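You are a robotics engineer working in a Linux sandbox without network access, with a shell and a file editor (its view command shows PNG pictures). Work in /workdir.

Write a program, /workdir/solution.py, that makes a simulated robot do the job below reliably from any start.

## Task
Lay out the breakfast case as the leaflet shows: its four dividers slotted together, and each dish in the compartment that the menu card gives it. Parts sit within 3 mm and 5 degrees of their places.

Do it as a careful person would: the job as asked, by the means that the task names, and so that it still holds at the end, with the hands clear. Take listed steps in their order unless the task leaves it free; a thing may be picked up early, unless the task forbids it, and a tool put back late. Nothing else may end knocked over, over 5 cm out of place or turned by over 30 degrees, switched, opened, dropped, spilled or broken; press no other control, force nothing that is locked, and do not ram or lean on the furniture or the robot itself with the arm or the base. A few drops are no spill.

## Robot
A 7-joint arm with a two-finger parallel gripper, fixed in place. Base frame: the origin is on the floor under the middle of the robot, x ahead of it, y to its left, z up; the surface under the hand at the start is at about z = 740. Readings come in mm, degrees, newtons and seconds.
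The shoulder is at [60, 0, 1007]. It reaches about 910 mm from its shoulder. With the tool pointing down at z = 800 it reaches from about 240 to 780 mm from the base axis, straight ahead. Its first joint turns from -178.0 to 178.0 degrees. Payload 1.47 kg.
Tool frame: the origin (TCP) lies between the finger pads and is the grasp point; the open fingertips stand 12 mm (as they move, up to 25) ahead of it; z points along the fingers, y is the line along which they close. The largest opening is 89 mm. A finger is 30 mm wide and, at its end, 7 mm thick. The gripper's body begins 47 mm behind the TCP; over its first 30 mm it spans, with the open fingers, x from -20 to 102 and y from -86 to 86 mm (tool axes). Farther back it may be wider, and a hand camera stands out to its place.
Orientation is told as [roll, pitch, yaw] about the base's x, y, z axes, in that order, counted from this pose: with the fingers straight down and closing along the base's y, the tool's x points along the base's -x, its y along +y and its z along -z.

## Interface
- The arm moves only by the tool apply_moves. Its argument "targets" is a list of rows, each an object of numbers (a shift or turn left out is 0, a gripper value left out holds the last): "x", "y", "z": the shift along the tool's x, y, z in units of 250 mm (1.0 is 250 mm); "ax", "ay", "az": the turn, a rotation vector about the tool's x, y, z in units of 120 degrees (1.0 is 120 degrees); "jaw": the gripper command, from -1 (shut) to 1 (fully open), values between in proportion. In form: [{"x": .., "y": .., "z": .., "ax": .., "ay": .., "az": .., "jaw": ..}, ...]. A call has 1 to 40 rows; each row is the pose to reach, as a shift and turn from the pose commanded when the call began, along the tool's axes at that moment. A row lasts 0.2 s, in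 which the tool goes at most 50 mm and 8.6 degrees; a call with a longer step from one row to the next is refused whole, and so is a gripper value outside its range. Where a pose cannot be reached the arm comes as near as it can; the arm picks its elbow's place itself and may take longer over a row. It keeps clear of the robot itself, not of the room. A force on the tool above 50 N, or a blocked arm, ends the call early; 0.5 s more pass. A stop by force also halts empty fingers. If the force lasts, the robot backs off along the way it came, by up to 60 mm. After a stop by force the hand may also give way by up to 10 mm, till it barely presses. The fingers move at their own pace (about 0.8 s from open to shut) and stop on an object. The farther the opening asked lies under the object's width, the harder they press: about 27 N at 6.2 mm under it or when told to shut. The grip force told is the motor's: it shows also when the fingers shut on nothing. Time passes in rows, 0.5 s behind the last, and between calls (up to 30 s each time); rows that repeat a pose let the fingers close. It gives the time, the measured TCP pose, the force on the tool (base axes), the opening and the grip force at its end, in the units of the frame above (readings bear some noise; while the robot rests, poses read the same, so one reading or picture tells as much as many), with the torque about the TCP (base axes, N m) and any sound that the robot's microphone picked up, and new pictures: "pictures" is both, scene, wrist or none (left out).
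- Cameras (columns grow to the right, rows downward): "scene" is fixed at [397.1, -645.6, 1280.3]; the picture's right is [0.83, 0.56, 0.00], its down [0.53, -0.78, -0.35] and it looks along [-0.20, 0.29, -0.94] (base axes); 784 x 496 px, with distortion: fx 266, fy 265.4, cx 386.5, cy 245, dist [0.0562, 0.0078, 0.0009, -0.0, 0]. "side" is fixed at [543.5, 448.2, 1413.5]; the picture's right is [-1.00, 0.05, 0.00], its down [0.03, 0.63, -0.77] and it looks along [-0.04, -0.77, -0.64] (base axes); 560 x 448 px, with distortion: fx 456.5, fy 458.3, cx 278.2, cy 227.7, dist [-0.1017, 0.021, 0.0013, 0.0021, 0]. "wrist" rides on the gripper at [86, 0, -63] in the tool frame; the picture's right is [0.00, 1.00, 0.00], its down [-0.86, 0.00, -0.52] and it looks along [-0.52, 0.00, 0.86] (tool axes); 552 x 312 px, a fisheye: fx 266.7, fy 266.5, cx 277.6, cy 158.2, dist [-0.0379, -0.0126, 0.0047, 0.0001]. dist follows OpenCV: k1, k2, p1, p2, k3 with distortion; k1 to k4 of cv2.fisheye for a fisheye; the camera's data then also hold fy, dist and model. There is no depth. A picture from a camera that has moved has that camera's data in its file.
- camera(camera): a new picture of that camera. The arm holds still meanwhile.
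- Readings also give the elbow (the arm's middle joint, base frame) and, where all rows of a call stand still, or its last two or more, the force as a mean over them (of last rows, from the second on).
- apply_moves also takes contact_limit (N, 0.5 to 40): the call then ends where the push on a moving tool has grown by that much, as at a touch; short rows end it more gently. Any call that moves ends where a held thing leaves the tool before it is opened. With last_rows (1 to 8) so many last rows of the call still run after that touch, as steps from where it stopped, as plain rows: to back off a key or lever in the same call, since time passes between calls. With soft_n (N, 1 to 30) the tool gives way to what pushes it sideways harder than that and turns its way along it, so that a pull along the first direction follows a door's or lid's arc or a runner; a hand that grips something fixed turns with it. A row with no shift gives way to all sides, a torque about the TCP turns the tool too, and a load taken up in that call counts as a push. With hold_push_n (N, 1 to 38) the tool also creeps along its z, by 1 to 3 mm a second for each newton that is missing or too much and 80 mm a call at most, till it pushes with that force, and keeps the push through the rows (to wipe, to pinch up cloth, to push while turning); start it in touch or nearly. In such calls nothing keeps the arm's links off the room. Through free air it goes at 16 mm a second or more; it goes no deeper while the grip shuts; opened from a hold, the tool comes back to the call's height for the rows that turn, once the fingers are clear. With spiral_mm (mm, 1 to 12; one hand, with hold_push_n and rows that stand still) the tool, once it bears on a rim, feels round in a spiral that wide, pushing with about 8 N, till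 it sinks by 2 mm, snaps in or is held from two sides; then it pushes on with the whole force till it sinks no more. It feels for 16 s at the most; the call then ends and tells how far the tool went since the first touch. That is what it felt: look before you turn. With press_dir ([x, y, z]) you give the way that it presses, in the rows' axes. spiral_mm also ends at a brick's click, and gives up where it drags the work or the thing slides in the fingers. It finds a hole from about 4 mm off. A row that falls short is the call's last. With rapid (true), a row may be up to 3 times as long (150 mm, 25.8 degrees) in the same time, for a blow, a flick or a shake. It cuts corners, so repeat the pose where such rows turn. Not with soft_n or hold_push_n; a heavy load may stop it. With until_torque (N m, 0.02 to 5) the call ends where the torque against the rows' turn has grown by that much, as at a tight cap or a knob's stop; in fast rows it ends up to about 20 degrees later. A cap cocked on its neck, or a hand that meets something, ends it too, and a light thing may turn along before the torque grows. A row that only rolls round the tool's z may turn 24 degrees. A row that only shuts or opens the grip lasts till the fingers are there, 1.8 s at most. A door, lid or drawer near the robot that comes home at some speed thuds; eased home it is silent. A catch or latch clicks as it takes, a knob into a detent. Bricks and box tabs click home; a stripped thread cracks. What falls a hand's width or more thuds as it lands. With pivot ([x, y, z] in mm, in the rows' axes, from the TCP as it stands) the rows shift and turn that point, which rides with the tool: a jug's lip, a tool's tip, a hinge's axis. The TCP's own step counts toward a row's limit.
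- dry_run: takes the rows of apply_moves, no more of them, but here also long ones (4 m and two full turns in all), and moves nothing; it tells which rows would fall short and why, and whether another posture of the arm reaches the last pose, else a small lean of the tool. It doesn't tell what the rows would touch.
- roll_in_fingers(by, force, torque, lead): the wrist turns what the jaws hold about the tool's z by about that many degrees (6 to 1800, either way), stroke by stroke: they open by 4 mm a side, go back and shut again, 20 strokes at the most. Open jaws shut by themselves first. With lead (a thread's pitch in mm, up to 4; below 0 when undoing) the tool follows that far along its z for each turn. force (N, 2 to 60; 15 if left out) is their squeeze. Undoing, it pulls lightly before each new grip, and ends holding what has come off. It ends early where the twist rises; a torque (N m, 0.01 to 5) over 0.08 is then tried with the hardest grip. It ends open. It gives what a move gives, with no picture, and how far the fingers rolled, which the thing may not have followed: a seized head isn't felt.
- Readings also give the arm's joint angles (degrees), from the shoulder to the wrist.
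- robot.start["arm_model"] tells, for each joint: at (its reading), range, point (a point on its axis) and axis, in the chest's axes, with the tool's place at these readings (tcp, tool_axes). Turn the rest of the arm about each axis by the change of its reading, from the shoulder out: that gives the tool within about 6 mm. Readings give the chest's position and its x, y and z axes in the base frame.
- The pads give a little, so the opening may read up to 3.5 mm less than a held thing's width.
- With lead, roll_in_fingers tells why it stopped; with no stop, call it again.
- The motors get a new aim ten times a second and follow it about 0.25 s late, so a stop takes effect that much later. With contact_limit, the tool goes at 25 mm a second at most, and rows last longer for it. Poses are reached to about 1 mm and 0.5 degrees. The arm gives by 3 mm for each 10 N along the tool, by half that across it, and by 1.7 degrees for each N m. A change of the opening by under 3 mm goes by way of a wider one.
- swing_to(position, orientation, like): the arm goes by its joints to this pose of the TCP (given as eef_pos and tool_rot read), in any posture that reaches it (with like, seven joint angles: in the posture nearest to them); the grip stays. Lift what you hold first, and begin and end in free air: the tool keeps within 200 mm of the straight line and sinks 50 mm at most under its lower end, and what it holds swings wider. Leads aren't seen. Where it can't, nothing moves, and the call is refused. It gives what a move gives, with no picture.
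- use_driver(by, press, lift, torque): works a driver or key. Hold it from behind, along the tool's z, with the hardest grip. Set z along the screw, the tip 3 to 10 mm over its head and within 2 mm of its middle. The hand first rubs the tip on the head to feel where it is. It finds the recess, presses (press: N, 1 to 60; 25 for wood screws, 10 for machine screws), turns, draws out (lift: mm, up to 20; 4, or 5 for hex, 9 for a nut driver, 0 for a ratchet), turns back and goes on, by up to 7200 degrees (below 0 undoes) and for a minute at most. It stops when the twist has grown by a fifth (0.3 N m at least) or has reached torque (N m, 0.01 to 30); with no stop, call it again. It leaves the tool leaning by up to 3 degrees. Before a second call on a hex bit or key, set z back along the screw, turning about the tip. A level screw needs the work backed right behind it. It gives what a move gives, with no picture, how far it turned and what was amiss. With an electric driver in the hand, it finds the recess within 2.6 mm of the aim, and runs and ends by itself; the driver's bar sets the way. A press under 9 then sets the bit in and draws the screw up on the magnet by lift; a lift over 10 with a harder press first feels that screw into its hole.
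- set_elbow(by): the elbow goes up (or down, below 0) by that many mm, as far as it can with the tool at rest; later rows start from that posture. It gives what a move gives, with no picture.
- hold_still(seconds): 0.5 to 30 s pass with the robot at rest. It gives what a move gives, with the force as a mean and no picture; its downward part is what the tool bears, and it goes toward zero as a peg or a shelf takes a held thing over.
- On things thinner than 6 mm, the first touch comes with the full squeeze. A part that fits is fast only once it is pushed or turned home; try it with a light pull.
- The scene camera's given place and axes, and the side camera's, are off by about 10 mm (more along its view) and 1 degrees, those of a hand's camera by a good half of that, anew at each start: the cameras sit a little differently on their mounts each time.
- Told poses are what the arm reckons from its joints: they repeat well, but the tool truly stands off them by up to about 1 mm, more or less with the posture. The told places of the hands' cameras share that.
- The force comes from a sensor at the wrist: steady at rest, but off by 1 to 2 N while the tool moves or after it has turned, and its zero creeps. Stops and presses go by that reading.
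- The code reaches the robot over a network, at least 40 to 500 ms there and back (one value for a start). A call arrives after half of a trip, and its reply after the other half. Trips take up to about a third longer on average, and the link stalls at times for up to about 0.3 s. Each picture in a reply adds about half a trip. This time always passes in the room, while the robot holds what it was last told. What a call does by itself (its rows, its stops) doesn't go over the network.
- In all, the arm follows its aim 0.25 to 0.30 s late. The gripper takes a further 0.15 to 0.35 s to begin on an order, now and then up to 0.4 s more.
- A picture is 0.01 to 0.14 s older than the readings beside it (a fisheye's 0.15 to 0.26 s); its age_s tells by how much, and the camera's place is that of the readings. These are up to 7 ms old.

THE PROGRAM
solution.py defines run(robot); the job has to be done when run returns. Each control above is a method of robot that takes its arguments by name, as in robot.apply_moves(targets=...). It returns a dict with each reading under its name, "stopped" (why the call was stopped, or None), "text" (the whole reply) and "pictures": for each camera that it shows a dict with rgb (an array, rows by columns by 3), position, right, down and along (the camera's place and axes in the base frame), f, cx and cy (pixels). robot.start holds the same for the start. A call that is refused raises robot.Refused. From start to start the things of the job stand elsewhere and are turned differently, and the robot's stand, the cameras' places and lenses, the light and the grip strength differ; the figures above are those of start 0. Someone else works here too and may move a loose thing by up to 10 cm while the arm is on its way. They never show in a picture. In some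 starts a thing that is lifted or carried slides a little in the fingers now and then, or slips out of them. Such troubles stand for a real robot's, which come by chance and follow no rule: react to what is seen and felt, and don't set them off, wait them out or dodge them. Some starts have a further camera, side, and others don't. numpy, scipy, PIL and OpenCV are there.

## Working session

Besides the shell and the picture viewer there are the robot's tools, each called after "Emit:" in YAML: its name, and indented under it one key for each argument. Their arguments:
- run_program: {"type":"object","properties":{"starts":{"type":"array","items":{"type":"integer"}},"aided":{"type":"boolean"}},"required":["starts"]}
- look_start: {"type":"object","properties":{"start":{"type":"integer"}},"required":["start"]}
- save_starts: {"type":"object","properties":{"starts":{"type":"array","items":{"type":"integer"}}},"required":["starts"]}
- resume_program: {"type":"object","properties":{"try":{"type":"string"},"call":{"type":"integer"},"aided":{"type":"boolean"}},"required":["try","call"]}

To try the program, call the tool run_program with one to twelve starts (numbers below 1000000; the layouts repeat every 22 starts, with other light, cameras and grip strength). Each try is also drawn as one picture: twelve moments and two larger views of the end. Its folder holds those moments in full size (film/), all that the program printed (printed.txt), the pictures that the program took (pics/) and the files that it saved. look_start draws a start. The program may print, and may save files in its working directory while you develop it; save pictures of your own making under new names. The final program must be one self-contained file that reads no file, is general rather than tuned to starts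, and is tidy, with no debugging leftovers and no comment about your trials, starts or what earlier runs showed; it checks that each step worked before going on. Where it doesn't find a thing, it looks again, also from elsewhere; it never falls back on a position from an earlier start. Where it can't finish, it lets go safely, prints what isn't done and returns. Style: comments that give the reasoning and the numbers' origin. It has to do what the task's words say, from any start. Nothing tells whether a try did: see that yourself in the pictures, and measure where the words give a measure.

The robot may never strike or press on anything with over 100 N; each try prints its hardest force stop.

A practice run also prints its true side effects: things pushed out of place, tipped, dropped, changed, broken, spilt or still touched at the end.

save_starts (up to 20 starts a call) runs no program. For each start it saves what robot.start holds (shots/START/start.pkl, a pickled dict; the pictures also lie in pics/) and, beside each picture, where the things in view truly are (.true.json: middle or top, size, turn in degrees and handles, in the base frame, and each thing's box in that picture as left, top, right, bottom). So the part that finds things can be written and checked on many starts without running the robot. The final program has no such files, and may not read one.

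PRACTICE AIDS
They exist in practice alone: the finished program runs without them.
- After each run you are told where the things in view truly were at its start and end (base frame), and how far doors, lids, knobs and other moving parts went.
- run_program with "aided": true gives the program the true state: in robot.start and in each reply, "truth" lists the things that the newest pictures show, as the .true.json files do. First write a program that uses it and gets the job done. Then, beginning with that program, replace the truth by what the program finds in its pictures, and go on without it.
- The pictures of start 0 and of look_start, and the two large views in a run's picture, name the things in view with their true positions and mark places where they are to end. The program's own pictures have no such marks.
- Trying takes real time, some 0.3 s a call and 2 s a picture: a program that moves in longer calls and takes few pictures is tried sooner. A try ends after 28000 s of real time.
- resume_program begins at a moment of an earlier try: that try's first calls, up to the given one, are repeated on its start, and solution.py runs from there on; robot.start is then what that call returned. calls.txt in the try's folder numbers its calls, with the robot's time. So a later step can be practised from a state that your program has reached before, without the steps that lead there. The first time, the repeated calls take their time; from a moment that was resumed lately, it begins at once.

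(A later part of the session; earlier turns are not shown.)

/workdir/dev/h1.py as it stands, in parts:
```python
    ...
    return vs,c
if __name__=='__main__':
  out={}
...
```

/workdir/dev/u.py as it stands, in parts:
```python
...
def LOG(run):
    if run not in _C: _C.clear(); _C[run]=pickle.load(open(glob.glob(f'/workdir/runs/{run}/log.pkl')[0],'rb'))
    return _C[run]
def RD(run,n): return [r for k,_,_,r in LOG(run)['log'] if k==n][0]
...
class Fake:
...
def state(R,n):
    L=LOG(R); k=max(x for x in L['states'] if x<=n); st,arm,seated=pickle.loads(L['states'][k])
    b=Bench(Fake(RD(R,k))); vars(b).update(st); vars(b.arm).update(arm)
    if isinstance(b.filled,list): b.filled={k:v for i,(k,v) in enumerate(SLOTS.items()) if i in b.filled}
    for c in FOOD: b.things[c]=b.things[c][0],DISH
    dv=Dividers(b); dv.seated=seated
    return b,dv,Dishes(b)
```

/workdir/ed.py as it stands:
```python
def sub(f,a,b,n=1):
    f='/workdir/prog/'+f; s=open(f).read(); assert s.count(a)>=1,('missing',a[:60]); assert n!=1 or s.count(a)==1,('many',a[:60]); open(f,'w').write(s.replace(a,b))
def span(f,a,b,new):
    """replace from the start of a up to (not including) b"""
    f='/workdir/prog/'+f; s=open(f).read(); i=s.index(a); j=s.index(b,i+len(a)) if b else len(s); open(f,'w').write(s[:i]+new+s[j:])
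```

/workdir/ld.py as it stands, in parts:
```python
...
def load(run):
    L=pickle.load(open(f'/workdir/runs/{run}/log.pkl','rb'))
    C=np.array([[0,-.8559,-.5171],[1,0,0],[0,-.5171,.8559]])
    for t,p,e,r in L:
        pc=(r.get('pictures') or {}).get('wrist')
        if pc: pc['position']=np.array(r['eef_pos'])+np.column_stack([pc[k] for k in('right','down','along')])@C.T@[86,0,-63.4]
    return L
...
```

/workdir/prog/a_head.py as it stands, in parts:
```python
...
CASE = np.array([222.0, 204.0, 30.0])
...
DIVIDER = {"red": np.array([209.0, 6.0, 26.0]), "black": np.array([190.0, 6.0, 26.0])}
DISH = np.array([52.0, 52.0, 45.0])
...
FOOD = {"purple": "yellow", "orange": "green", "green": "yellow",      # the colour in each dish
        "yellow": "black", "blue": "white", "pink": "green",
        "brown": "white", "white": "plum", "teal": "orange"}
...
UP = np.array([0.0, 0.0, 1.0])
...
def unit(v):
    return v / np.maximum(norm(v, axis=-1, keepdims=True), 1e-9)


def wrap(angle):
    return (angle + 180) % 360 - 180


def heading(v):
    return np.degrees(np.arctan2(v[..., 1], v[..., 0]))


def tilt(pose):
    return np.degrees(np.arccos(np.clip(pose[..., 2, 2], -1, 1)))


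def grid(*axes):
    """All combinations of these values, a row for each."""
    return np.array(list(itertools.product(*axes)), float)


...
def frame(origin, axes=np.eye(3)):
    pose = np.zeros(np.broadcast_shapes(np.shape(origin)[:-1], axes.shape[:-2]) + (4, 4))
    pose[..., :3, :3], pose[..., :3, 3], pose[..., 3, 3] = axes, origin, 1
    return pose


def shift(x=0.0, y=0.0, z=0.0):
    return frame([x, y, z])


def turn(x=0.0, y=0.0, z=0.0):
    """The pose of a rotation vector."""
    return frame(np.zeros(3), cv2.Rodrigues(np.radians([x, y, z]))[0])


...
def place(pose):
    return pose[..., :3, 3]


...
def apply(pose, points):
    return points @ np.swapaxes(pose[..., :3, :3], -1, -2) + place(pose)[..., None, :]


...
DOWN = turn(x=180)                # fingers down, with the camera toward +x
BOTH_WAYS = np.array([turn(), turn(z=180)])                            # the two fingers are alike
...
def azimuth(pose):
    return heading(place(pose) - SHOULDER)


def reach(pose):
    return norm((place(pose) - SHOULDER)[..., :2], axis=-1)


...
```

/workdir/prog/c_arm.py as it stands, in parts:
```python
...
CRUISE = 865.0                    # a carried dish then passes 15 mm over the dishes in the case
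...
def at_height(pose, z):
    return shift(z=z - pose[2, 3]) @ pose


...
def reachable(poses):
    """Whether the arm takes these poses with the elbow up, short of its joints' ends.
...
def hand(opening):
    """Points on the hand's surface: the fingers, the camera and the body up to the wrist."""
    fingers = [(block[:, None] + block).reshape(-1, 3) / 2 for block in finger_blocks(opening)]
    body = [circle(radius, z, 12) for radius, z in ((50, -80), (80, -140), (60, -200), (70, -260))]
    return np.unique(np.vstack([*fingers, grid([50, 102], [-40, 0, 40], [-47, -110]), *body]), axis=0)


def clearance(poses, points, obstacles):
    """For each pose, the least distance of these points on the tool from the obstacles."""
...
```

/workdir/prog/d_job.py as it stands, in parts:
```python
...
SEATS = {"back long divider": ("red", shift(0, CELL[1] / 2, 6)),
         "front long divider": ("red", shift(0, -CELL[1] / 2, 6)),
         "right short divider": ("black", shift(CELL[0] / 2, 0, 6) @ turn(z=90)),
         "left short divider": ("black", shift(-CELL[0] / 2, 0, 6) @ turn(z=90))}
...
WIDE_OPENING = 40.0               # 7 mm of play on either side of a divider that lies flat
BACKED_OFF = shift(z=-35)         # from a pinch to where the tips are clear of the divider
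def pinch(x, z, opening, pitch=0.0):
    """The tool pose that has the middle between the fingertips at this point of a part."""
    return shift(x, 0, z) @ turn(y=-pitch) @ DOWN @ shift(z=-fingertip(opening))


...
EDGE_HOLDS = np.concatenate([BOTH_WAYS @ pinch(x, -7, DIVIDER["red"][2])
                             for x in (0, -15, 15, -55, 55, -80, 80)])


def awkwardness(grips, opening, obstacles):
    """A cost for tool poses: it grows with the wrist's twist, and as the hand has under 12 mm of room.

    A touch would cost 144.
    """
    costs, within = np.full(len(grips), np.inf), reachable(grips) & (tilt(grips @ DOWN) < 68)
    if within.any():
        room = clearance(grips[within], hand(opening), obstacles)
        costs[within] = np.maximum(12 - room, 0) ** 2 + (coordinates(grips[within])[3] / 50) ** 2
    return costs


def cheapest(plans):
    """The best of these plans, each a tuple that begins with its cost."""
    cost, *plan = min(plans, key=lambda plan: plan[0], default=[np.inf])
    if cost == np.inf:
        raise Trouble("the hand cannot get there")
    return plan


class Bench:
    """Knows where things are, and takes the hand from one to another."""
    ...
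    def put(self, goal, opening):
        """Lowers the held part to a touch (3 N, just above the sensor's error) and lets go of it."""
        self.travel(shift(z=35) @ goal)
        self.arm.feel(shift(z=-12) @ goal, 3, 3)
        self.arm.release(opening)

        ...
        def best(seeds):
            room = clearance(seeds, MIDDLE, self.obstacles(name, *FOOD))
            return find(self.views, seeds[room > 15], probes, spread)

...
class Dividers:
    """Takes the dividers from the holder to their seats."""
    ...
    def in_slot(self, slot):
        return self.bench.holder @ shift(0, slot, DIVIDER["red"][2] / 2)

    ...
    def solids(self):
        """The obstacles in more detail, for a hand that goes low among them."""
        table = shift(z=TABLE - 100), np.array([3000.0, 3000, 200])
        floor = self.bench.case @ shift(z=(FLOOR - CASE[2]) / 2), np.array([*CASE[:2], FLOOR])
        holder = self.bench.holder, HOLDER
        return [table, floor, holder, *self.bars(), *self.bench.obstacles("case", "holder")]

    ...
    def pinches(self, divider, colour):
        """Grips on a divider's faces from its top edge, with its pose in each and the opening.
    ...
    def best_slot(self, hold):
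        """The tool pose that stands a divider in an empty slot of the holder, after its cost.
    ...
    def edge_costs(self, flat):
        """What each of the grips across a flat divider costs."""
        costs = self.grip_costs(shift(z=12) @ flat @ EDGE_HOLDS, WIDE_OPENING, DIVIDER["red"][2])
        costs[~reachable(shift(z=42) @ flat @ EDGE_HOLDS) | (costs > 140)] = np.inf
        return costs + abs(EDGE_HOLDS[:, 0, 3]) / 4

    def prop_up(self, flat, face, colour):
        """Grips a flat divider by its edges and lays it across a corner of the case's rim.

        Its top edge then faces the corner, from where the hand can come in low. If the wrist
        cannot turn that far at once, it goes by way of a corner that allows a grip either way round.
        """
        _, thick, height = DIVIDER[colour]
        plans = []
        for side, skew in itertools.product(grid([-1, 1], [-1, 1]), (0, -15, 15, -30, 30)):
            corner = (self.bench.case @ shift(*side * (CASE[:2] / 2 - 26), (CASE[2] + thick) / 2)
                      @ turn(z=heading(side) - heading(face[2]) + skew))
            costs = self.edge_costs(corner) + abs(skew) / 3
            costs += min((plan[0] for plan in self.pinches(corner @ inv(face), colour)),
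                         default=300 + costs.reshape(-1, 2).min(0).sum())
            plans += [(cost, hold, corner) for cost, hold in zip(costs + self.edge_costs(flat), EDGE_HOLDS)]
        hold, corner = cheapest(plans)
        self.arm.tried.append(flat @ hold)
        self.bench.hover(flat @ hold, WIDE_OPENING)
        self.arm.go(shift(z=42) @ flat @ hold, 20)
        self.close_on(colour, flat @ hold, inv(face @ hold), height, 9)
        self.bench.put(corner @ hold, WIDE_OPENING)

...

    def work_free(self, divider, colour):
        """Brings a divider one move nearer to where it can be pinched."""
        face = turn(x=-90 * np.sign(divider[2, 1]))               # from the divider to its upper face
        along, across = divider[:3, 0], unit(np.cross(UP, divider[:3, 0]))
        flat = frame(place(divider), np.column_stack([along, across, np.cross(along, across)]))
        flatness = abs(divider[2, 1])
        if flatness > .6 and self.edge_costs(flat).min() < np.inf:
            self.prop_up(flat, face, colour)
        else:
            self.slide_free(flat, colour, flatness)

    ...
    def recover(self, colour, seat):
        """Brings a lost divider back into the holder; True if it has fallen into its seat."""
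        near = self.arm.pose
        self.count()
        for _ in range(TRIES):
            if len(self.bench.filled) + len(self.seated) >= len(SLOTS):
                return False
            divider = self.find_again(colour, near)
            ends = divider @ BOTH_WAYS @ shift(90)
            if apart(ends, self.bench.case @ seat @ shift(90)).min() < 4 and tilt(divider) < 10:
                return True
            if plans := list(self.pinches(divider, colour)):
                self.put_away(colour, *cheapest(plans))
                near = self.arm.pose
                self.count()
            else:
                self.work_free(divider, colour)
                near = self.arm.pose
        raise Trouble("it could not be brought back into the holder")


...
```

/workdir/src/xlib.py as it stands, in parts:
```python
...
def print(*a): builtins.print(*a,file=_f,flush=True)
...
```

```bash
cd /workdir/dev; cat > h2.py <<'E'
from u import *
H=pickle.load(open('h1.pkl','rb'))
def table(D,divider,colour):
    _, thick, height = DIVIDER[colour]; rows=[]
    sol=D.solids()
    for swing in (0, -18, 18, -35, 35):
        points = grid([-72, 72], [-11])
        if abs(swing) < 30:
            points = np.vstack([points, grid([-55, -10, 10, 55], [-2.5]), grid([-10, 10], [6.5])])
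        holds = np.concatenate([BOTH_WAYS @ pinch(x, z, thick) for x, z in points])
        grips = divider @ shift(z=-height / 2) @ turn(x=swing) @ shift(z=height / 2) @ holds
        opening = 24 + .6 * abs(swing)
        cs=[awkwardness(grips, b, sol) for b in np.linspace(opening, thick, 3)]+[awkwardness(grips @ BACKED_OFF, opening, sol)]
        for k,g in enumerate(grips):
            if cs[0][k]<np.inf or cs[3][k]<np.inf:
                who=[int(np.argmin([clearance(g[None],hand(b),[s])[0] for s in sol])) for b in np.linspace(opening, thick, 3)]
                print('  ',swing,points[k//2],k%2,'tilt %.0f'%tilt(g@DOWN),[round(c[k]) if c[k]<np.inf else 'inf' for c in cs],who,bool(reachable(at_height(g @ BACKED_OFF, CRUISE))),round(D.best_slot(holds[k])[0],0))
for run,(p,st) in H.items():
    b,D,_=state(run,st); b.arm.tried=[]
    if '151' in run: b.filled={78:'black'}
    print(run,'seen', tilt(p)); table(D,p,'black')
    face = turn(x=-90 * np.sign(p[2, 1]))
    along, across = p[:3, 0], unit(np.cross(UP, p[:3, 0]))
    flat = frame(place(p), np.column_stack([along, across, np.cross(along, across)]))
    ideal=at_height(frame(place(p))@turn(z=heading(along)),773)@inv(face)
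    print('ideal',tilt(ideal)); table(D,ideal,'black')
E
python3 h2.py
```

```text
037_start150 seen 87.68901398254253
ideal 90.0
037_start157 seen 100.30513252905408
   35 [-72. -11.] 0 tilt 65 [350, 350, 350, 653] [20, 20, 20] True 0.0
   35 [-72. -11.] 1 tilt 65 [421, 421, 421, 122] [20, 20, 20] True 0.0
   35 [ 72. -11.] 0 tilt 65 [331, 104, 75, 23] [0, 0, 20] True 0.0
   35 [ 72. -11.] 1 tilt 65 [215, 217, 120, 640] [6, 6, 6] True 0.0
ideal 90.0
   35 [-72. -11.] 0 tilt 55 [225, 228, 223, 333] [6, 6, 20] True 0.0
   35 [-72. -11.] 1 tilt 55 [211, 211, 211, 3] [20, 20, 20] True 0.0
   35 [ 72. -11.] 0 tilt 55 [24, 14, 13, 14] [0, 20, 20] True 0.0
   35 [ 72. -11.] 1 tilt 55 [214, 217, 203, 322] [6, 6, 6] True 0.0
037_start151 seen 99.26091833984601
   35 [-72. -11.] 0 tilt 64 [250, 59, 0, 1] [0, 0, 0] True 1.0
   35 [-72. -11.] 1 tilt 64 [373, 179, 75, 70] [2, 4, 4] True 1.0
   35 [ 72. -11.] 0 tilt 64 [362, 167, 64, 59] [2, 4, 4] True 1.0
   35 [ 72. -11.] 1 tilt 64 [261, 70, 11, 11] [0, 0, 0] True 1.0
ideal 90.0
   35 [-72. -11.] 0 tilt 55 [14, 0, 0, 0] [0, 0, 5] True 1.0
   35 [-72. -11.] 1 tilt 55 [303, 189, 221, 12] [2, 4, 4] True 1.0
   35 [ 72. -11.] 0 tilt 55 [291, 176, 209, 0] [2, 4, 4] True 1.0
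   35 [ 72. -11.] 1 tilt 55 [26, 12, 12, 12] [0, 0, 5] True 1.0
```

```bash
cd /workdir/dev; cat > h3.py <<'E'
from u import *
H=pickle.load(open('h1.pkl','rb'))
exec(open('h2.py').read().split('for run,')[0].split("'rb'))")[1])
run='037_start150'; p,st=H[run]
b,D,_=state(run,st); b.arm.tried=[]
print({n:(place(t[0]).round().tolist(),round(heading(t[0][:3,0]))) for n,t in b.things.items()})
names=['table','floor','holder']+['wall%d'%i for i in range(4)]+['seat%d'%i for i in range(len(D.seated))]+[n for n in b.things if n not in('case','holder')]
print(list(enumerate(names)))
face = turn(x=-90 * np.sign(p[2, 1]))
along, across = p[:3, 0], unit(np.cross(UP, p[:3, 0]))
flat = frame(place(p), np.column_stack([along, across, np.cross(along, across)]))
print('flat',D.edge_costs(flat).round())
thick=6
for side, skew in itertools.product(grid([-1, 1], [-1, 1]), (0, -15, 15, -30, 30)):
    corner = (b.case @ shift(*side * (CASE[:2] / 2 - 26), (CASE[2] + thick) / 2) @ turn(z=heading(side) - heading(face[2]) + skew))
    print(side,skew,place(corner).round(),'top faces',round(wrap(heading((corner@inv(face))[:3,2])-azimuth(corner))),D.edge_costs(corner).round().reshape(-1,2).min(0),min((pl[0] for pl in D.pinches(corner@inv(face),'black')),default=None))
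    table(D,corner@inv(face),'black')
E
python3 h3.py
```

```text
{'case': ([594.0, -386.0, 757.0], -135), 'leaflet': ([950.0, -592.0, 804.0], -124), 'holder': ([693.0, -127.0, 757.0], -151), 'menu card': ([633.0, -950.0, 765.0], -146), 'purple': ([239.0, -542.0, 762.0], 0), 'orange': ([579.0, -635.0, 762.0], -12), 'green': ([295.0, -652.0, 762.0], -6), 'yellow': ([386.0, -709.0, 762.0], 6), 'blue': ([490.0, -242.0, 762.0], 0), 'pink': ([434.0, -494.0, 762.0], -6), 'brown': ([309.0, -279.0, 762.0], -6), 'white': ([403.0, -578.0, 762.0], 12), 'teal': ([403.0, -332.0, 762.0], 12)}
[(0, 'table'), (1, 'floor'), (2, 'holder'), (3, 'wall0'), (4, 'wall1'), (5, 'wall2'), (6, 'wall3'), (7, 'seat0'), (8, 'seat1'), (9, 'seat2'), (10, 'leaflet'), (11, 'menu card'), (12, 'purple'), (13, 'orange'), (14, 'green'), (15, 'yellow'), (16, 'blue'), (17, 'pink'), (18, 'brown'), (19, 'white'), (20, 'teal')]
flat [15.  9. 46. 23. 29. 39. 68. 55. 61. 61. inf 24. 29. inf]
[-1. -1.] 0 [ 601. -272.  773.] top faces 117 [16. inf] None
   35 [-72. -11.] 0 tilt 55 ['inf', 'inf', 'inf', 198] [16, 16, 16] True 1.0
   35 [ 72. -11.] 0 tilt 55 [291, 97, 19, 0] [2, 2, 4] True 0.0
   35 [ 72. -11.] 1 tilt 55 ['inf', 'inf', 'inf', 207] [16, 16, 16] True 0.0
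[-1. -1.] -15 [ 601. -272.  773.] top faces 102 [16. inf] None
   35 [-72. -11.] 0 tilt 55 [99, 100, 99, 0] [16, 16, 16] True 1.0
   35 [ 72. -11.] 0 tilt 55 [291, 174, 207, 0] [2, 4, 4] True 0.0
   35 [ 72. -11.] 1 tilt 55 [110, 111, 110, 12] [16, 16, 16] True 0.0
[-1. -1.] 15 [ 601. -272.  773.] top faces 132 [17. 24.] None
[-1. -1.] -30 [ 601. -272.  773.] top faces 87 [16. inf] None
   35 [-72. -11.] 0 tilt 55 [14, 137, 120, 0] [16, 16, 16] True 1.0
   35 [ 72. -11.] 1 tilt 55 [27, 149, 132, 12] [16, 16, 16] True 0.0
[-1. -1.] 30 [ 601. -272.  773.] top faces 147 [17. 22.] None
[-1.  1.] 0 [ 708. -380.  773.] top faces 31 [inf inf] None
[-1.  1.] -15 [ 708. -380.  773.] top faces 16 [inf inf] None
[-1.  1.] 15 [ 708. -380.  773.] top faces 46 [37. 43.] None
[-1.  1.] -30 [ 708. -380.  773.] top faces 1 [inf inf] None
[-1.  1.] 30 [ 708. -380.  773.] top faces 61 [31. 40.] None
[ 1. -1.] 0 [ 481. -393.  773.] top faces -137 [23. 17.] None
[ 1. -1.] -15 [ 481. -393.  773.] top faces -152 [22. 18.] None
[ 1. -1.] 15 [ 481. -393.  773.] top faces -122 [25. 16.] None
   35 [ 72. -11.] 1 tilt 55 [1179, 909, 943, 403] [17, 17, 17] True 0.0
[ 1. -1.] -30 [ 481. -393.  773.] top faces -167 [20. 18.] None
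[ 1. -1.] 30 [ 481. -393.  773.] top faces -107 [inf 16.] None
   35 [-72. -11.] 1 tilt 55 [980, 991, 621, 692] [20, 20, 20] True 1.0
   35 [ 72. -11.] 0 tilt 55 [991, 1002, 632, 703] [20, 20, 20] True 0.0
   35 [ 72. -11.] 1 tilt 55 [941, 865, 514, 497] [17, 17, 17] True 0.0
[1. 1.] 0 [ 588. -500.  773.] top faces -46 [36. 30.] None
[1. 1.] -15 [ 588. -500.  773.] top faces -61 [45. 36.] None
[1. 1.] 15 [ 588. -500.  773.] top faces -31 [25. 22.] None
[1. 1.] -30 [ 588. -500.  773.] top faces -76 [inf 31.] None
[1. 1.] 30 [ 588. -500.  773.] top faces -16 [24. 23.] None
```

```bash
cd /workdir/dev; ls ../runs | grep -E '^0(19|23|1[0-9]|2[0-9]|3[0-7])' | while read r; do [ -f ../runs/$r/log.pkl ] && echo -n "$r "; done; echo; cat > h4.py <<'E'
from u import *
import re
S={}
for d in sorted(glob.glob('/workdir/runs/0*'),reverse=True):
    R=d.split('/')[-1]
    m=re.fullmatch(r'(\d+)_start(\d+)',R)
    if not m or R<'014' or not os.path.exists(d+'/log.pkl'): continue
    lay=int(m[2])%22
    if lay in S: continue
    L=LOG(R)
    if not L['states']: continue
    k=min(L['states']); st=pickle.loads(L['states'][k])
    if len(st[2]) or len(st[0]['filled'])<4 or k<10: continue
    S[lay]=(R,L['states'][k],{a:b for a,b in RD(R,k).items() if a!='pictures'})
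print({k:S[k][0] for k in sorted(S)})
pickle.dump(S,open('lay22.pkl','wb'))
E
python3 h4.py
```

```text
010_start18 010_start4 011_start17 011_start18 011_start52 011_start54 011_start58 011_start63 011_start70 011_start71 011_start72 011_start73 011_start74 011_start75 012_start17 012_start70 012_start76 012_start77 012_start78 012_start84 013_start85 013_start86 014_start87 014_start88 014_start89 015_start87 015_start88 015_start89 016_start100 016_start101 016_start102 016_start103 016_start104 016_start105 016_start106 016_start107 016_start108 016_start109 016_start110 016_start111 017_start112 017_start113 017_start114 017_start115 017_start116 017_start117 018_start114 018_start115 018_start117 018_start123 018_start127 018_start128 019_start200 019_start201 019_start202 019_start203 019_start204 019_start205 019_start206 019_start207 019_start208 019_start209 019_start210 019_start211 021_start118 021_start119 021_start120 021_start121 021_start122 021_start124 022_start125 022_start126 022_start129 022_start131 023_start212 023_start213 023_start214 023_start215 023_start216 023_start217 023_start218 023_start219 023_start220 023_start221 023_start222 023_start223 026_start240 026_start242 027_start240 028_start242 029_start242 030_start240 031_start132 031_start133 031_start134 031_start135 031_start136 031_start137 031_start138 031_start139 032_start137 033_start135 034_start136 035_start133 036_start140 036_start141 036_start142 036_start143 036_start144 036_start145 036_start146 036_start147 037_start148 037_start149 037_start150 037_start151 037_start152 037_start153 037_start157 037_start159 
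{0: '031_start132', 1: '031_start133', 2: '031_start134', 3: '037_start157', 4: '031_start136', 5: '037_start159', 6: '031_start138', 7: '031_start139', 8: '036_start140', 9: '036_start141', 10: '036_start142', 11: '036_start143', 12: '036_start144', 13: '036_start145', 14: '036_start146', 15: '036_start147', 16: '037_start148', 17: '037_start149', 18: '037_start150', 19: '037_start151', 20: '037_start152', 21: '037_start153'}
```

```bash
cd /workdir/dev; cat > h5.py <<'E'
from u import *
from multiprocessing import Pool
S=pickle.load(open('lay22.pkl','rb'))
def setup(lay,n):
    R,blob,rd=S[lay]; st,arm,_=pickle.loads(blob)
    b=Bench(Fake(rd)); vars(b).update(st); vars(b.arm).update(arm); b.arm.tried=[]
    for c in FOOD: b.things[c]=b.things[c][0],DISH
    D=Dividers(b); seats=list(SEATS.values()); D.seated=seats[:n]
    for colour,_ in seats[:n+1]:
        slot=min((s for s,k in b.filled.items() if k==colour),key=lambda s:reach(D.in_slot(s))); del b.filled[slot]
    return b,D,seats[n][0]
def f(a):
    lay,n=a; b,D,colour=setup(lay,n); face=turn(x=-90); out=[]
    t=time.time()
    for side in grid([-1, 1], [-1, 1]):
        row=''
        for skew in range(-45,46,15):
            corner = (b.case @ shift(*side * (CASE[:2] / 2 - 26), (CASE[2] + 6) / 2) @ turn(z=heading(side) - heading(face[2]) + skew))
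            c=min((pl[0] for pl in D.pinches(corner@inv(face),colour)),default=None)
            e=np.sum(D.edge_costs(corner).reshape(-1,2).min(0)<np.inf)
            row+=('.,:'[e] if c is None else 'xoO'[e])
        out.append(row)
    return lay,n,' '.join(out),time.time()-t
if __name__=='__main__':
    with Pool(2) as P: R=P.map(f,[(l,n) for l in range(22) for n in (0,3)],1)
    for a,b in zip(R[::2],R[1::2]): print(a[0],a[2],'|',b[2],'%.0f'%a[3])
E
python3 h5.py
```

```text
0 ,ooo::: :.::::, :::::,o ,,,:::: | oooo::: :.::::, :::::,o ,,,:::: 1
1 ::::::, Oooo::: ,,,:::: ::::::, | ::::::, Oooo::: ,,,:::: ::::::, 1
2 ooo:::: :::::,, :::Oooo ,:::::: | ooo:::: :::::,o :::Oooo ,:::::: 1
3 ooo:::: ::::::, :::::o, ,,::::: | oooO::: ::::::, :::::o, ,,::::: 1
4 oooo::: ::::::, :::::,, ,,::::: | oooo::: ::::::, :::::,, ,,::::: 1
5 ::::::o Ooooo:: ,,,:::: ::.:::: | ::::::o Ooooo:: ,,,:::: ::.:::: 1
6 Oooo::: ::::::, ::::Oo, ,,OO::: | Oooo::: ::::::o ::::Oo, ,,OO::: 1
7 Oooo::: ::::::, :::::,, ,,,:::: | OoooO:: ::::::, :::::,, ,,,:::: 1
8 ooo:::: ::::::, ::::ooo ,,::::: | ooo:::: ::::::o ::::ooo ,,::::: 1
9 ooo,::: ...:::, :::::,, ,,::::. | oooo::: ...:::, :::::,, ,,::::. 1
10 ooo:::: :::::,, ::::o,o ,,::::: | ooo:::: :::::,, ::::o,o ,,::::: 1
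11 :::::oo oooO::: ,,::::: ::::::, | :::::oo oooO::: ,,::::: ::::::, 1
12 ::::,,, ,,,O::: ,,::::: :::::,, | ::::,,, ,,,O::: ,,::::: :::::,, 1
13 ooo:::: ::::::, :::::o, ,,::::: | ooo:::: ::::::, :::::o, ,,::::: 1
14 :::::o, oooo::: ,,,:::: ::::::, | :::::o, oooo::: ,,,:::: ::::::, 1
15 ,,,,::: ::::::, :::::,, ,,::::: | ,,,o::: ::::::, :::::,, ,,::::: 1
16 o,::::: ::::,,, :::ooo, ,:::..: | o,::::: ::::,,, :::ooo, ,:::..: 1
17 :,,oo:: ::::::: ::::::o ,,,:::: | :,,oo:: ::::::: ::::::o ,,,:::: 1
18 ,,o,::: ....::, :::::,, ,,::::. | o,o,::: ....::, :::::,, ,,::::. 1
19 Oooo::: ::::::, :::::,, ,,,O::: | Oooo::: ::::::, :::::,, ,,,O::: 1
20 ooooO:: ::::::, :::::,, ,,,:::: | ooooO:: ::::::, :::::,, ,,,:::: 1
21 ::::Ooo oooo::: ,,:O::: ::::::, | ::::Ooo oooo::: ,,:O::: :::O::, 1
```

```bash
cd /workdir/dev; sed -n '/^def level_edges/,/^def joined/p' ../prog/b_see.py; cat > h6.py <<'E'
from h5 import *
def f(a):
    lay,n=a; b,D,colour=setup(lay,n); face=turn(x=-90); t=time.time()
    L=DIVIDER[colour][0]; res={1:[],2:[]}; cnt=0
    spots=[s for s in grid([-1,-.5,0,.5,1],[-1,-.5,0,.5,1]) if abs(s).max()==1]
    for s,yaw in itertools.product(spots,range(0,360,15)):
        rel=shift(*s*(CASE[:2]/2-26),(CASE[2]+6)/2)@turn(z=yaw)
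        over=(abs(apply(rel,grid([-80,80],[0],[0]))[:,:2])-CASE[:2]/2).max(1)
        if over.max()<20 or -25<over.min()<0: continue
        cnt+=1
        p=b.case@rel
        c=min((pl[0] for pl in D.pinches(p@inv(face),colour)),default=None)
        if c is not None and D.edge_costs(p).min()<np.inf: res[int(np.sum(over>0))].append((round(c),s.tolist(),yaw))
    return lay,n,cnt,len(res[2]),len(res[1]),sorted(res[1])[:3],round(time.time()-t)
if __name__=='__main__':
    with Pool(2) as P:
        for r in P.map(f,[(l,n) for l in range(22) for n in (0,3)],1): print(*r)
E
python3 h6.py
```

```text
def level_edges(points, tangents):
    normals = np.tile(UP, (len(points), 1))
    return Edges(points, tangents, normals, -normals)


def rectangle(length, width, z, count):
    """So many points on each edge of a level rectangle, counter-clockwise as seen from above."""
    corners = np.array([[1, 1, 0], [-1, 1, 0], [-1, -1, 0], [1, -1, 0]]) * [length / 2, width / 2, 0]
    sides = np.roll(corners, -1, 0) - corners
    points = corners + np.linspace(0, 1, count + 2)[1:-1, None, None] * sides + z * UP
    return level_edges(points.reshape(-1, 3), np.tile(unit(sides), (count, 1)))


def ring_edges(radius, z, normals, beyond):
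    return Edges(*np.broadcast_arrays(radius * OUTWARD + z * UP, np.cross(UP, OUTWARD), normals, beyond))


def joined(*parts):
0 0 224 2 18 [(34, [-1.0, 1.0], 330), (34, [-0.5, -1.0], 285), (34, [-0.5, -1.0], 300)] 3
0 3 224 2 20 [(34, [-1.0, -1.0], 270), (34, [-1.0, 1.0], 330), (34, [-0.5, -1.0], 255)] 3
1 0 224 2 30 [(34, [-1.0, -1.0], 180), (34, [-1.0, -1.0], 195), (34, [-1.0, -0.5], 180)] 4
1 3 224 2 33 [(34, [-1.0, -1.0], 180), (34, [-1.0, -1.0], 195), (34, [-1.0, -0.5], 180)] 5
2 0 224 3 45 [(34, [-1.0, -1.0], 90), (34, [-1.0, -1.0], 255), (34, [-1.0, -1.0], 270)] 5
2 3 224 3 48 [(34, [-1.0, -1.0], 90), (34, [-1.0, -1.0], 255), (34, [-1.0, -1.0], 270)] 5
3 0 224 1 20 [(34, [-1.0, -1.0], 90), (34, [-1.0, -1.0], 270), (34, [-0.5, -1.0], 90)] 3
3 3 224 2 20 [(34, [-1.0, -1.0], 90), (34, [-1.0, -1.0], 255), (34, [-1.0, -1.0], 270)] 4
4 0 224 2 18 [(34, [-1.0, -1.0], 90), (34, [-1.0, -1.0], 255), (34, [-1.0, -1.0], 270)] 3
4 3 224 2 20 [(34, [-1.0, -1.0], 90), (34, [-1.0, -1.0], 255), (34, [-1.0, -1.0], 270)] 3
5 0 224 3 14 [(34, [-1.0, -1.0], 0), (34, [-1.0, -1.0], 15), (34, [-1.0, -1.0], 30)] 3
5 3 224 3 21 [(34, [-1.0, -1.0], 0), (34, [-1.0, -1.0], 15), (34, [-1.0, -1.0], 30)] 3
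6 0 224 5 82 [(34, [-1.0, -1.0], 90), (34, [-1.0, -1.0], 270), (34, [-1.0, 1.0], 135)] 6
6 3 224 5 84 [(34, [-1.0, -1.0], 90), (34, [-1.0, -1.0], 270), (34, [-1.0, 1.0], 135)] 6
7 0 224 2 6 [(34, [-1.0, -1.0], 270), (34, [-0.5, -1.0], 270), (34, [-0.5, -1.0], 285)] 3
7 3 224 3 8 [(34, [-1.0, -1.0], 270), (34, [-0.5, -1.0], 270), (34, [-0.5, -1.0], 285)] 3
8 0 224 2 42 [(34, [-1.0, -1.0], 90), (34, [-1.0, -1.0], 270), (34, [-1.0, 1.0], 105)] 4
8 3 224 2 46 [(34, [-1.0, -1.0], 90), (34, [-1.0, -1.0], 270), (34, [-1.0, 1.0], 105)] 5
9 0 224 1 7 [(34, [-1.0, -1.0], 270), (34, [-0.5, -1.0], 255), (34, [-0.5, -1.0], 270)] 3
9 3 224 2 7 [(34, [-1.0, -1.0], 270), (34, [-0.5, -1.0], 255), (34, [-0.5, -1.0], 270)] 3
10 0 224 2 23 [(34, [-1.0, -1.0], 90), (34, [-1.0, -1.0], 270), (34, [-1.0, 1.0], 315)] 3
10 3 224 2 27 [(34, [-1.0, -1.0], 90), (34, [-1.0, -1.0], 255), (34, [-1.0, -1.0], 270)] 3
11 0 224 2 37 [(34, [-1.0, -1.0], 0), (34, [-1.0, -1.0], 15), (34, [-1.0, -1.0], 180)] 4
11 3 224 2 41 [(34, [-1.0, -1.0], 0), (34, [-1.0, -1.0], 15), (34, [-1.0, -1.0], 180)] 4
12 0 224 1 11 [(34, [-1.0, -1.0], 180), (34, [-1.0, -1.0], 195), (34, [-1.0, 0.0], 345)] 3
12 3 224 1 11 [(34, [-1.0, -1.0], 180), (34, [-1.0, -1.0], 195), (34, [-1.0, 0.0], 345)] 3
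13 0 224 1 17 [(34, [-1.0, -1.0], 90), (34, [-1.0, 1.0], 315), (34, [-0.5, -1.0], 90)] 3
13 3 224 1 18 [(34, [-1.0, -1.0], 90), (34, [-1.0, 1.0], 315), (34, [-0.5, -1.0], 90)] 3
14 0 224 2 10 [(34, [-1.0, 0.5], 165), (34, [-1.0, 0.5], 180), (34, [-1.0, 0.5], 195)] 3
14 3 224 2 11 [(34, [-1.0, 0.5], 165), (34, [-1.0, 0.5], 180), (34, [-1.0, 0.5], 195)] 3
15 0 224 0 7 [(34, [-1.0, 1.0], 300), (34, [-1.0, 1.0], 315), (34, [1.0, -1.0], 120)] 3
15 3 224 1 10 [(34, [-1.0, 1.0], 300), (34, [-1.0, 1.0], 315), (34, [1.0, -1.0], 120)] 3
16 0 224 2 24 [(34, [-1.0, -1.0], 90), (34, [-1.0, -1.0], 240), (34, [-1.0, -1.0], 255)] 3
16 3 224 2 25 [(34, [-1.0, -1.0], 90), (34, [-1.0, -1.0], 240), (34, [-1.0, -1.0], 255)] 3
17 0 224 2 14 [(34, [-1.0, 1.0], 330), (34, [0.5, -1.0], 105), (34, [0.5, -1.0], 300)] 3
17 3 224 2 16 [(34, [-1.0, 0.0], 330), (34, [-1.0, 0.5], 330), (34, [-1.0, 1.0], 330)] 3
18 0 224 1 7 [(34, [-1.0, 1.0], 330), (34, [1.0, 1.0], 45), (39, [-1.0, 0.5], 315)] 2
18 3 224 1 8 [(34, [-1.0, -1.0], 270), (34, [-1.0, 0.5], 330), (34, [-1.0, 1.0], 330)] 2
19 0 224 3 15 [(34, [-1.0, -1.0], 270), (34, [-0.5, -1.0], 270), (34, [-0.5, -1.0], 285)] 3
19 3 224 3 15 [(34, [-1.0, -1.0], 270), (34, [-0.5, -1.0], 270), (34, [-0.5, -1.0], 285)] 3
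20 0 224 3 17 [(34, [-1.0, -1.0], 270), (34, [-0.5, -1.0], 90), (34, [-0.5, -1.0], 255)] 3
20 3 224 3 23 [(34, [-1.0, -1.0], 270), (34, [-1.0, 0.0], 330), (34, [-1.0, 0.5], 330)] 3
21 0 224 4 48 [(34, [-1.0, -1.0], 180), (34, [-1.0, -1.0], 195), (34, [-1.0, -0.5], 180)] 4
21 3 224 5 49 [(34, [-1.0, -1.0], 180), (34, [-1.0, -1.0], 195), (34, [-1.0, -0.5], 180)] 5
```

```bash
cd /workdir; cat ed.py; python3 - <<'E'
from ed import *
sub('d_job.py','''                             for x in (0, -15, 15, -55, 55, -80, 80)])
''','''                             for x in (0, -15, 15, -55, 55, -80, 80)])


def perches():
    """Poses for a flat divider on the case's rim with an end well out, each after a cost.

    Across a corner it stays level, which is best. Across one wall its inner end sinks to the floor.
    """
    for x, y, yaw in grid(np.linspace(-1, 1, 5), np.linspace(-1, 1, 5), range(0, 360, 15)):
        perch = shift(*[x, y] * (CASE[:2] / 2 - 26), (CASE[2] + DIVIDER["red"][1]) / 2) @ turn(z=yaw)
        inner, outer = sorted(np.max(abs(place(perch @ BOTH_WAYS @ shift(80))[:, :2]) - CASE[:2] / 2, 1))
        if max(abs(x), abs(y)) == 1 and outer > 20:
            yield np.clip(15 - 1.5 * inner, 0, 60), perch
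''')
span('d_job.py','    def prop_up(self','        self.arm.tried.append(flat @ hold)','''    def prop_up(self, flat, face, colour):
        """Grips a flat divider by its edges and lays it on the case's rim, where it can be pinched.

        If the wrist cannot turn that far at once, it goes by way of a perch that allows a grip
        either way round.
        """
        takes, plans = self.edge_costs(flat), []
        for cost, perch in perches():
            perch = self.bench.case @ perch
            puts = self.edge_costs(perch)
            cost += min((plan[0] for plan in self.pinches(perch @ inv(face), colour)),
                        default=300 + puts.reshape(-1, 2).min(0).sum())
            plans += zip(cost + takes + puts, EDGE_HOLDS, perch @ EDGE_HOLDS)
        hold, goal = cheapest(plans)
''')
E
grep -n "def prop_up" -A24 prog/d_job.py
```

```text
def sub(f,a,b,n=1):
    f='/workdir/prog/'+f; s=open(f).read(); assert s.count(a)>=1,('missing',a[:60]); assert n!=1 or s.count(a)==1,('many',a[:60]); open(f,'w').write(s.replace(a,b))
def span(f,a,b,new):
    """replace from the start of a up to (not including) b"""
    f='/workdir/prog/'+f; s=open(f).read(); i=s.index(a); j=s.index(b,i+len(a)) if b else len(s); open(f,'w').write(s[:i]+new+s[j:])
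482:    def prop_up(self, flat, face, colour):
483-        """Grips a flat divider by its edges and lays it on the case's rim, where it can be pinched.
484-
485-        If the wrist cannot turn that far at once, it goes by way of a perch that allows a grip
486-        either way round.
487-        """
488-        takes, plans = self.edge_costs(flat), []
489-        for cost, perch in perches():
490-            perch = self.bench.case @ perch
491-            puts = self.edge_costs(perch)
492-            cost += min((plan[0] for plan in self.pinches(perch @ inv(face), colour)),
493-                        default=300 + puts.reshape(-1, 2).min(0).sum())
494-            plans += zip(cost + takes + puts, EDGE_HOLDS, perch @ EDGE_HOLDS)
495-        hold, goal = cheapest(plans)
496-        self.arm.tried.append(flat @ hold)
497-        self.bench.hover(flat @ hold, WIDE_OPENING)
498-        self.arm.go(shift(z=42) @ flat @ hold, 20)
499-        self.close_on(colour, flat @ hold, inv(face @ hold), height, 9)
500-        self.bench.put(corner @ hold, WIDE_OPENING)
501-
502-    def slide_free(self, flat, colour, flatness):
503-        """Draws a divider to where it can be gripped, or else nearer, with the shut fingers on top of it."""
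504-        def free(slide):
505-            return min(clearance(frame(np.linspace(0, slide, 12)[2:]) @ flat, core, solids).min(),
506-                       clearance(shift(*slide) @ flat, outline, solids)) > 0
```

```bash
cd /workdir; python3 - <<'E'
from ed import *
sub('d_job.py','self.bench.put(corner @ hold, WIDE_OPENING)','self.bench.put(goal, WIDE_OPENING)')
sub('d_job.py','grid(np.linspace(-1, 1, 5), np.linspace(-1, 1, 5), range(0, 360, 15))','grid([-1, 0, 1], [-1, 0, 1], range(0, 360, 9))')
sub('d_job.py','if max(abs(x), abs(y)) == 1 and outer > 20:','if outer > 20:')
span('d_job.py','    def work_free(self','        if flatness > .6 and','''    def work_free(self, divider, colour):
        """Brings a divider one move nearer to where it can be pinched."""
        (flat, face), flatness = upper_face(divider), abs(divider[2, 1])
''')
sub('d_job.py','''def perches():''','''def upper_face(divider):
    """The pose of a divider's upper face if it lay flat, and the turn from the divider to that face."""
    along, across = divider[:3, 0], unit(np.cross(UP, divider[:3, 0]))
    flat = frame(place(divider), np.column_stack([along, across, np.cross(along, across)]))
    return flat, turn(x=-90 * np.sign(divider[2, 1]))


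def perches():''')
sub('d_job.py','''                return True
            if plans := list(self.pinches(divider, colour)):''','''                return True
            if abs(divider[2, 1]) > .96:                          # its roll is seen to about 15 degrees
                flat, face = upper_face(divider)
                divider = flat @ inv(face)
            if plans := list(self.pinches(divider, colour)):''')
E
cd dev; cat > h7.py <<'E'
from h5 import *
def f(a):
    lay,n=a; b,D,colour=setup(lay,n); face=turn(x=-90); t=time.time(); res=[]
    for cost,rel in perches():
        p=b.case@rel
        c=min((pl[0] for pl in D.pinches(p@inv(face),colour)),default=None)
        if c is not None and D.edge_costs(p).min()<np.inf: res.append((round(c+cost+D.edge_costs(p).min()),round(cost)))
    return lay,n,len(res),sorted(res)[:5],round(time.time()-t)
if __name__=='__main__':
    print(len(list(perches())))
    with Pool(2) as P:
        for r in P.map(f,[(l,n) for l in range(22) for n in (0,3)],1): print(*r)
E
python3 h7.py
```

```text
264
0 0 22 [(50, 0), (50, 0), (55, 0), (67, 17), (83, 35)] 4
0 3 24 [(50, 0), (50, 0), (55, 0), (67, 17), (83, 35)] 4
1 0 36 [(50, 0), (50, 0), (55, 0), (67, 17), (83, 35)] 5
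1 3 39 [(50, 0), (50, 0), (55, 0), (67, 17), (83, 35)] 5
2 0 54 [(50, 0), (50, 0), (50, 0), (55, 0), (67, 17)] 6
2 3 56 [(50, 0), (50, 0), (50, 0), (55, 0), (67, 17)] 6
3 0 23 [(50, 0), (50, 0), (67, 17), (77, 17), (83, 35)] 4
3 3 28 [(50, 0), (50, 0), (55, 0), (67, 17), (77, 17)] 4
4 0 22 [(50, 0), (50, 0), (51, 0), (55, 0), (67, 17)] 4
4 3 24 [(50, 0), (50, 0), (51, 0), (55, 0), (67, 17)] 4
5 0 21 [(50, 0), (50, 0), (55, 0), (67, 17), (83, 35)] 4
5 3 27 [(50, 0), (50, 0), (50, 0), (55, 0), (67, 17)] 4
6 0 86 [(50, 0), (50, 0), (50, 0), (55, 0), (57, 0)] 8
6 3 89 [(50, 0), (50, 0), (50, 0), (55, 0), (57, 0)] 8
7 0 9 [(50, 0), (50, 0), (55, 0), (67, 17), (83, 35)] 3
7 3 14 [(50, 0), (50, 0), (50, 0), (51, 0), (55, 0)] 4
8 0 50 [(50, 0), (50, 0), (50, 0), (67, 17), (67, 17)] 6
8 3 52 [(50, 0), (50, 0), (50, 0), (67, 17), (67, 17)] 6
9 0 9 [(50, 0), (50, 0), (67, 17), (83, 35), (102, 54)] 3
9 3 11 [(50, 0), (50, 0), (51, 0), (55, 0), (67, 17)] 3
10 0 25 [(50, 0), (67, 17), (83, 35), (83, 35), (83, 35)] 4
10 3 29 [(50, 0), (67, 17), (83, 35), (83, 35), (83, 35)] 4
11 0 40 [(50, 0), (50, 0), (55, 0), (67, 17), (67, 17)] 4
11 3 41 [(50, 0), (50, 0), (55, 0), (67, 17), (67, 17)] 4
12 0 11 [(83, 35), (98, 60), (98, 60), (98, 60), (102, 54)] 3
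12 3 11 [(56, 0), (83, 35), (102, 54), (108, 60), (108, 60)] 3
13 0 21 [(50, 0), (50, 0), (67, 17), (79, 17), (83, 35)] 3
13 3 21 [(50, 0), (50, 0), (67, 17), (79, 17), (83, 35)] 3
14 0 14 [(50, 0), (50, 0), (50, 0), (55, 0), (67, 17)] 3
14 3 15 [(50, 0), (50, 0), (50, 0), (55, 0), (67, 17)] 3
15 0 10 [(108, 35), (108, 60), (108, 60), (108, 60), (109, 60)] 3
15 3 15 [(55, 0), (108, 35), (108, 60), (108, 60), (109, 60)] 3
16 0 28 [(50, 0), (50, 0), (67, 17), (80, 0), (83, 35)] 3
16 3 31 [(50, 0), (50, 0), (67, 17), (80, 0), (83, 35)] 4
17 0 17 [(50, 0), (98, 60), (102, 54), (108, 60), (108, 60)] 3
17 3 19 [(50, 0), (102, 54), (108, 60), (108, 60), (109, 60)] 3
18 0 7 [(109, 60), (109, 60), (109, 60), (116, 60), (116, 60)] 3
18 3 9 [(102, 54), (132, 35), (173, 60), (173, 60), (173, 60)] 3
19 0 21 [(50, 0), (50, 0), (55, 0), (67, 17), (78, 0)] 4
19 3 21 [(50, 0), (50, 0), (55, 0), (67, 17), (78, 0)] 4
20 0 23 [(50, 0), (50, 0), (50, 0), (55, 0), (67, 17)] 3
20 3 27 [(50, 0), (50, 0), (50, 0), (55, 0), (67, 17)] 4
21 0 56 [(50, 0), (50, 0), (50, 0), (50, 0), (51, 0)] 5
21 3 58 [(50, 0), (50, 0), (50, 0), (50, 0), (51, 0)] 6
```

```bash
cd /workdir; sed -n '/^def upper_face/,/^def awkwardness/p' prog/d_job.py; sed -n '/    def prop_up/,/    def slide_free/p' prog/d_job.py; sed -n '/    def work_free/,/    def find_again/p' prog/d_job.py | head -14; sed -n '/    def recover(self, colour, seat)/,/^class Dishes/p' prog/d_job.py; cat dev/drop3.py; grep -n '^lay' runs/037_start150/out.txt runs/037_start157/out.txt | head -30
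```

```text
def upper_face(divider):
    """The pose of a divider's upper face if it lay flat, and the turn from the divider to that face."""
    along, across = divider[:3, 0], unit(np.cross(UP, divider[:3, 0]))
    flat = frame(place(divider), np.column_stack([along, across, np.cross(along, across)]))
    return flat, turn(x=-90 * np.sign(divider[2, 1]))


def perches():
    """Poses for a flat divider on the case's rim with an end well out, each after a cost.

    Across a corner it stays level, which is best. Across one wall its inner end sinks to the floor.
    """
    for x, y, yaw in grid([-1, 0, 1], [-1, 0, 1], range(0, 360, 9)):
        perch = shift(*[x, y] * (CASE[:2] / 2 - 26), (CASE[2] + DIVIDER["red"][1]) / 2) @ turn(z=yaw)
        inner, outer = sorted(np.max(abs(place(perch @ BOTH_WAYS @ shift(80))[:, :2]) - CASE[:2] / 2, 1))
        if outer > 20:
            yield np.clip(15 - 1.5 * inner, 0, 60), perch


def awkwardness(grips, opening, obstacles):
    def prop_up(self, flat, face, colour):
        """Grips a flat divider by its edges and lays it on the case's rim, where it can be pinched.

        If the wrist cannot turn that far at once, it goes by way of a perch that allows a grip
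        either way round.
        """
        takes, plans = self.edge_costs(flat), []
        for cost, perch in perches():
            perch = self.bench.case @ perch
            puts = self.edge_costs(perch)
            cost += min((plan[0] for plan in self.pinches(perch @ inv(face), colour)),
                        default=300 + puts.reshape(-1, 2).min(0).sum())
            plans += zip(cost + takes + puts, EDGE_HOLDS, perch @ EDGE_HOLDS)
        hold, goal = cheapest(plans)
        self.arm.tried.append(flat @ hold)
        self.bench.hover(flat @ hold, WIDE_OPENING)
        self.arm.go(shift(z=42) @ flat @ hold, 20)
        self.close_on(colour, flat @ hold, inv(face @ hold), height, 9)
        self.bench.put(goal, WIDE_OPENING)

    def slide_free(self, flat, colour, flatness):
    def work_free(self, divider, colour):
        """Brings a divider one move nearer to where it can be pinched."""
        (flat, face), flatness = upper_face(divider), abs(divider[2, 1])
        if flatness > .6 and self.edge_costs(flat).min() < np.inf:
            self.prop_up(flat, face, colour)
        else:
            self.slide_free(flat, colour, flatness)

    def find_again(self, colour, near):
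    def recover(self, colour, seat):
        """Brings a lost divider back into the holder; True if it has fallen into its seat."""
        near = self.arm.pose
        self.count()
        for _ in range(TRIES):
            if len(self.bench.filled) + len(self.seated) >= len(SLOTS):
                return False
            divider = self.find_again(colour, near)
            ends = divider @ BOTH_WAYS @ shift(90)
            if apart(ends, self.bench.case @ seat @ shift(90)).min() < 4 and tilt(divider) < 10:
                return True
            if abs(divider[2, 1]) > .96:                          # its roll is seen to about 15 degrees
                flat, face = upper_face(divider)
                divider = flat @ inv(face)
            if plans := list(self.pinches(divider, colour)):
                self.put_away(colour, *cheapest(plans))
                near = self.arm.pose
                self.count()
            else:
                self.work_free(divider, colour)
                near = self.arm.pose
        raise Trouble("it could not be brought back into the holder")


class Dishes:


# practice: let go of every divider once near the holder; no dishes
_rng = np.random.default_rng()
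_follow = Arm.follow; _D = {'when': None}
_lay = Dividers.lay
def _lay2(self, again, *a):
    if not again: _D['when'] = 2
    return _lay(self, again, *a)
Dividers.lay = _lay2
def _follow2(self, poses, **o):
    if len(self.load) and _D['when'] is not None:
        _D['when'] -= 1
        if _D['when'] < 0:
            _D['when'] = None
            h = _S['job'].holder
            d = h[:3, 0] * _rng.uniform(-25, 25) + h[:3, 1] * _rng.uniform(-25, 50) + unit(place(poses[-1]) - place(self.pose)) * [1, 1, 0] * _rng.uniform(0, 45)
            goal = overhead(shift(*d) @ self.pose @ turn(z=_rng.uniform(-5, 5)))
            poses = np.array([*way(self.pose, goal, 20), goal, goal]); j = len(poses) - 3
            rows = [dict(zip(("x", "y", "z", "ax", "ay", "az"), row), jaw=2 * (self.opening + 14 * (i >= j)) / WIDEST - 1) for i, row in enumerate((step_between(self.pose, poses) / np.repeat([250, 120], 3)).tolist())]
            self.reading = self.robot.apply_moves(targets=rows); self.pose = goal; self.opening += 14
            self.load = np.zeros((0, 3))
            raise Trouble("DROP")
    return _follow(self, poses, **o)
Arm.follow = _follow2
def lay_out(bench):
    attempt(bench, "first look", bench.take_stock)
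    dividers = Dividers(bench)
    for done, (name, seat) in enumerate(SEATS.items()):
        if not attempt(bench, name[:5], dividers.lay, *seat):
            return list(SEATS)[done:]
    bench.look_round(bench.case)
    return ["dishes skipped"]
runs/037_start150/out.txt:32:lay red #31 cpu11 [-37, 618, 865, 97, 0, 0]
runs/037_start150/out.txt:42:lay red #41 cpu12 [-32, 702, 865, -77, 0, 10]
runs/037_start150/out.txt:92:lay red #103 cpu30 [-36, 693, 798, -81, 0, 0]
runs/037_start150/out.txt:102:lay red #112 cpu30 [-28, 639, 865, -72, 0, 10]
runs/037_start150/out.txt:154:lay black #187 cpu65 [-35, 628, 798, -80, 0, 0]
runs/037_start150/out.txt:164:lay black #197 cpu66 [-39, 693, 865, 6, 0, 10]
runs/037_start150/out.txt:214:lay black #263 cpu84 [-39, 655, 798, 6, 0, 0]
runs/037_start150/out.txt:224:lay black #273 cpu85 [-30, 703, 865, 0, 0, 10]
runs/037_start150/out.txt:285:lay black #425 cpu186 [-43, 576, 865, 47, 0, 0]
runs/037_start150/out.txt:351:lay black #580 cpu281 [-43, 576, 865, 47, 0, 0]
runs/037_start150/out.txt:417:lay black #735 cpu371 [-43, 576, 865, 47, 0, 0]
runs/037_start150/out.txt:483:lay black #892 cpu455 [-43, 576, 865, 47, 0, 0]
runs/037_start150/out.txt:549:lay black #1048 cpu534 [-43, 576, 865, 47, 0, 0]
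runs/037_start157/out.txt:32:lay red #32 cpu12 [7, 533, 865, 97, 0, 0]
runs/037_start157/out.txt:42:lay red #42 cpu12 [14, 616, 865, -77, 0, 10]
runs/037_start157/out.txt:94:lay red #115 cpu42 [9, 607, 798, -82, 0, 0]
runs/037_start157/out.txt:104:lay red #124 cpu43 [22, 581, 865, -62, 0, 10]
runs/037_start157/out.txt:154:lay black #186 cpu63 [10, 542, 798, -81, 0, 0]
runs/037_start157/out.txt:164:lay black #195 cpu64 [15, 628, 865, -9, 0, 10]
runs/037_start157/out.txt:232:lay black #343 cpu173 [1, 492, 865, 15, 0, 0]
runs/037_start157/out.txt:298:lay black #481 cpu271 [1, 492, 865, 15, 0, 0]
runs/037_start157/out.txt:364:lay black #618 cpu365 [1, 492, 865, 15, 0, 0]
runs/037_start157/out.txt:430:lay black #755 cpu450 [1, 492, 865, 15, 0, 0]
runs/037_start157/out.txt:496:lay black #892 cpu527 [1, 492, 865, 15, 0, 0]
```

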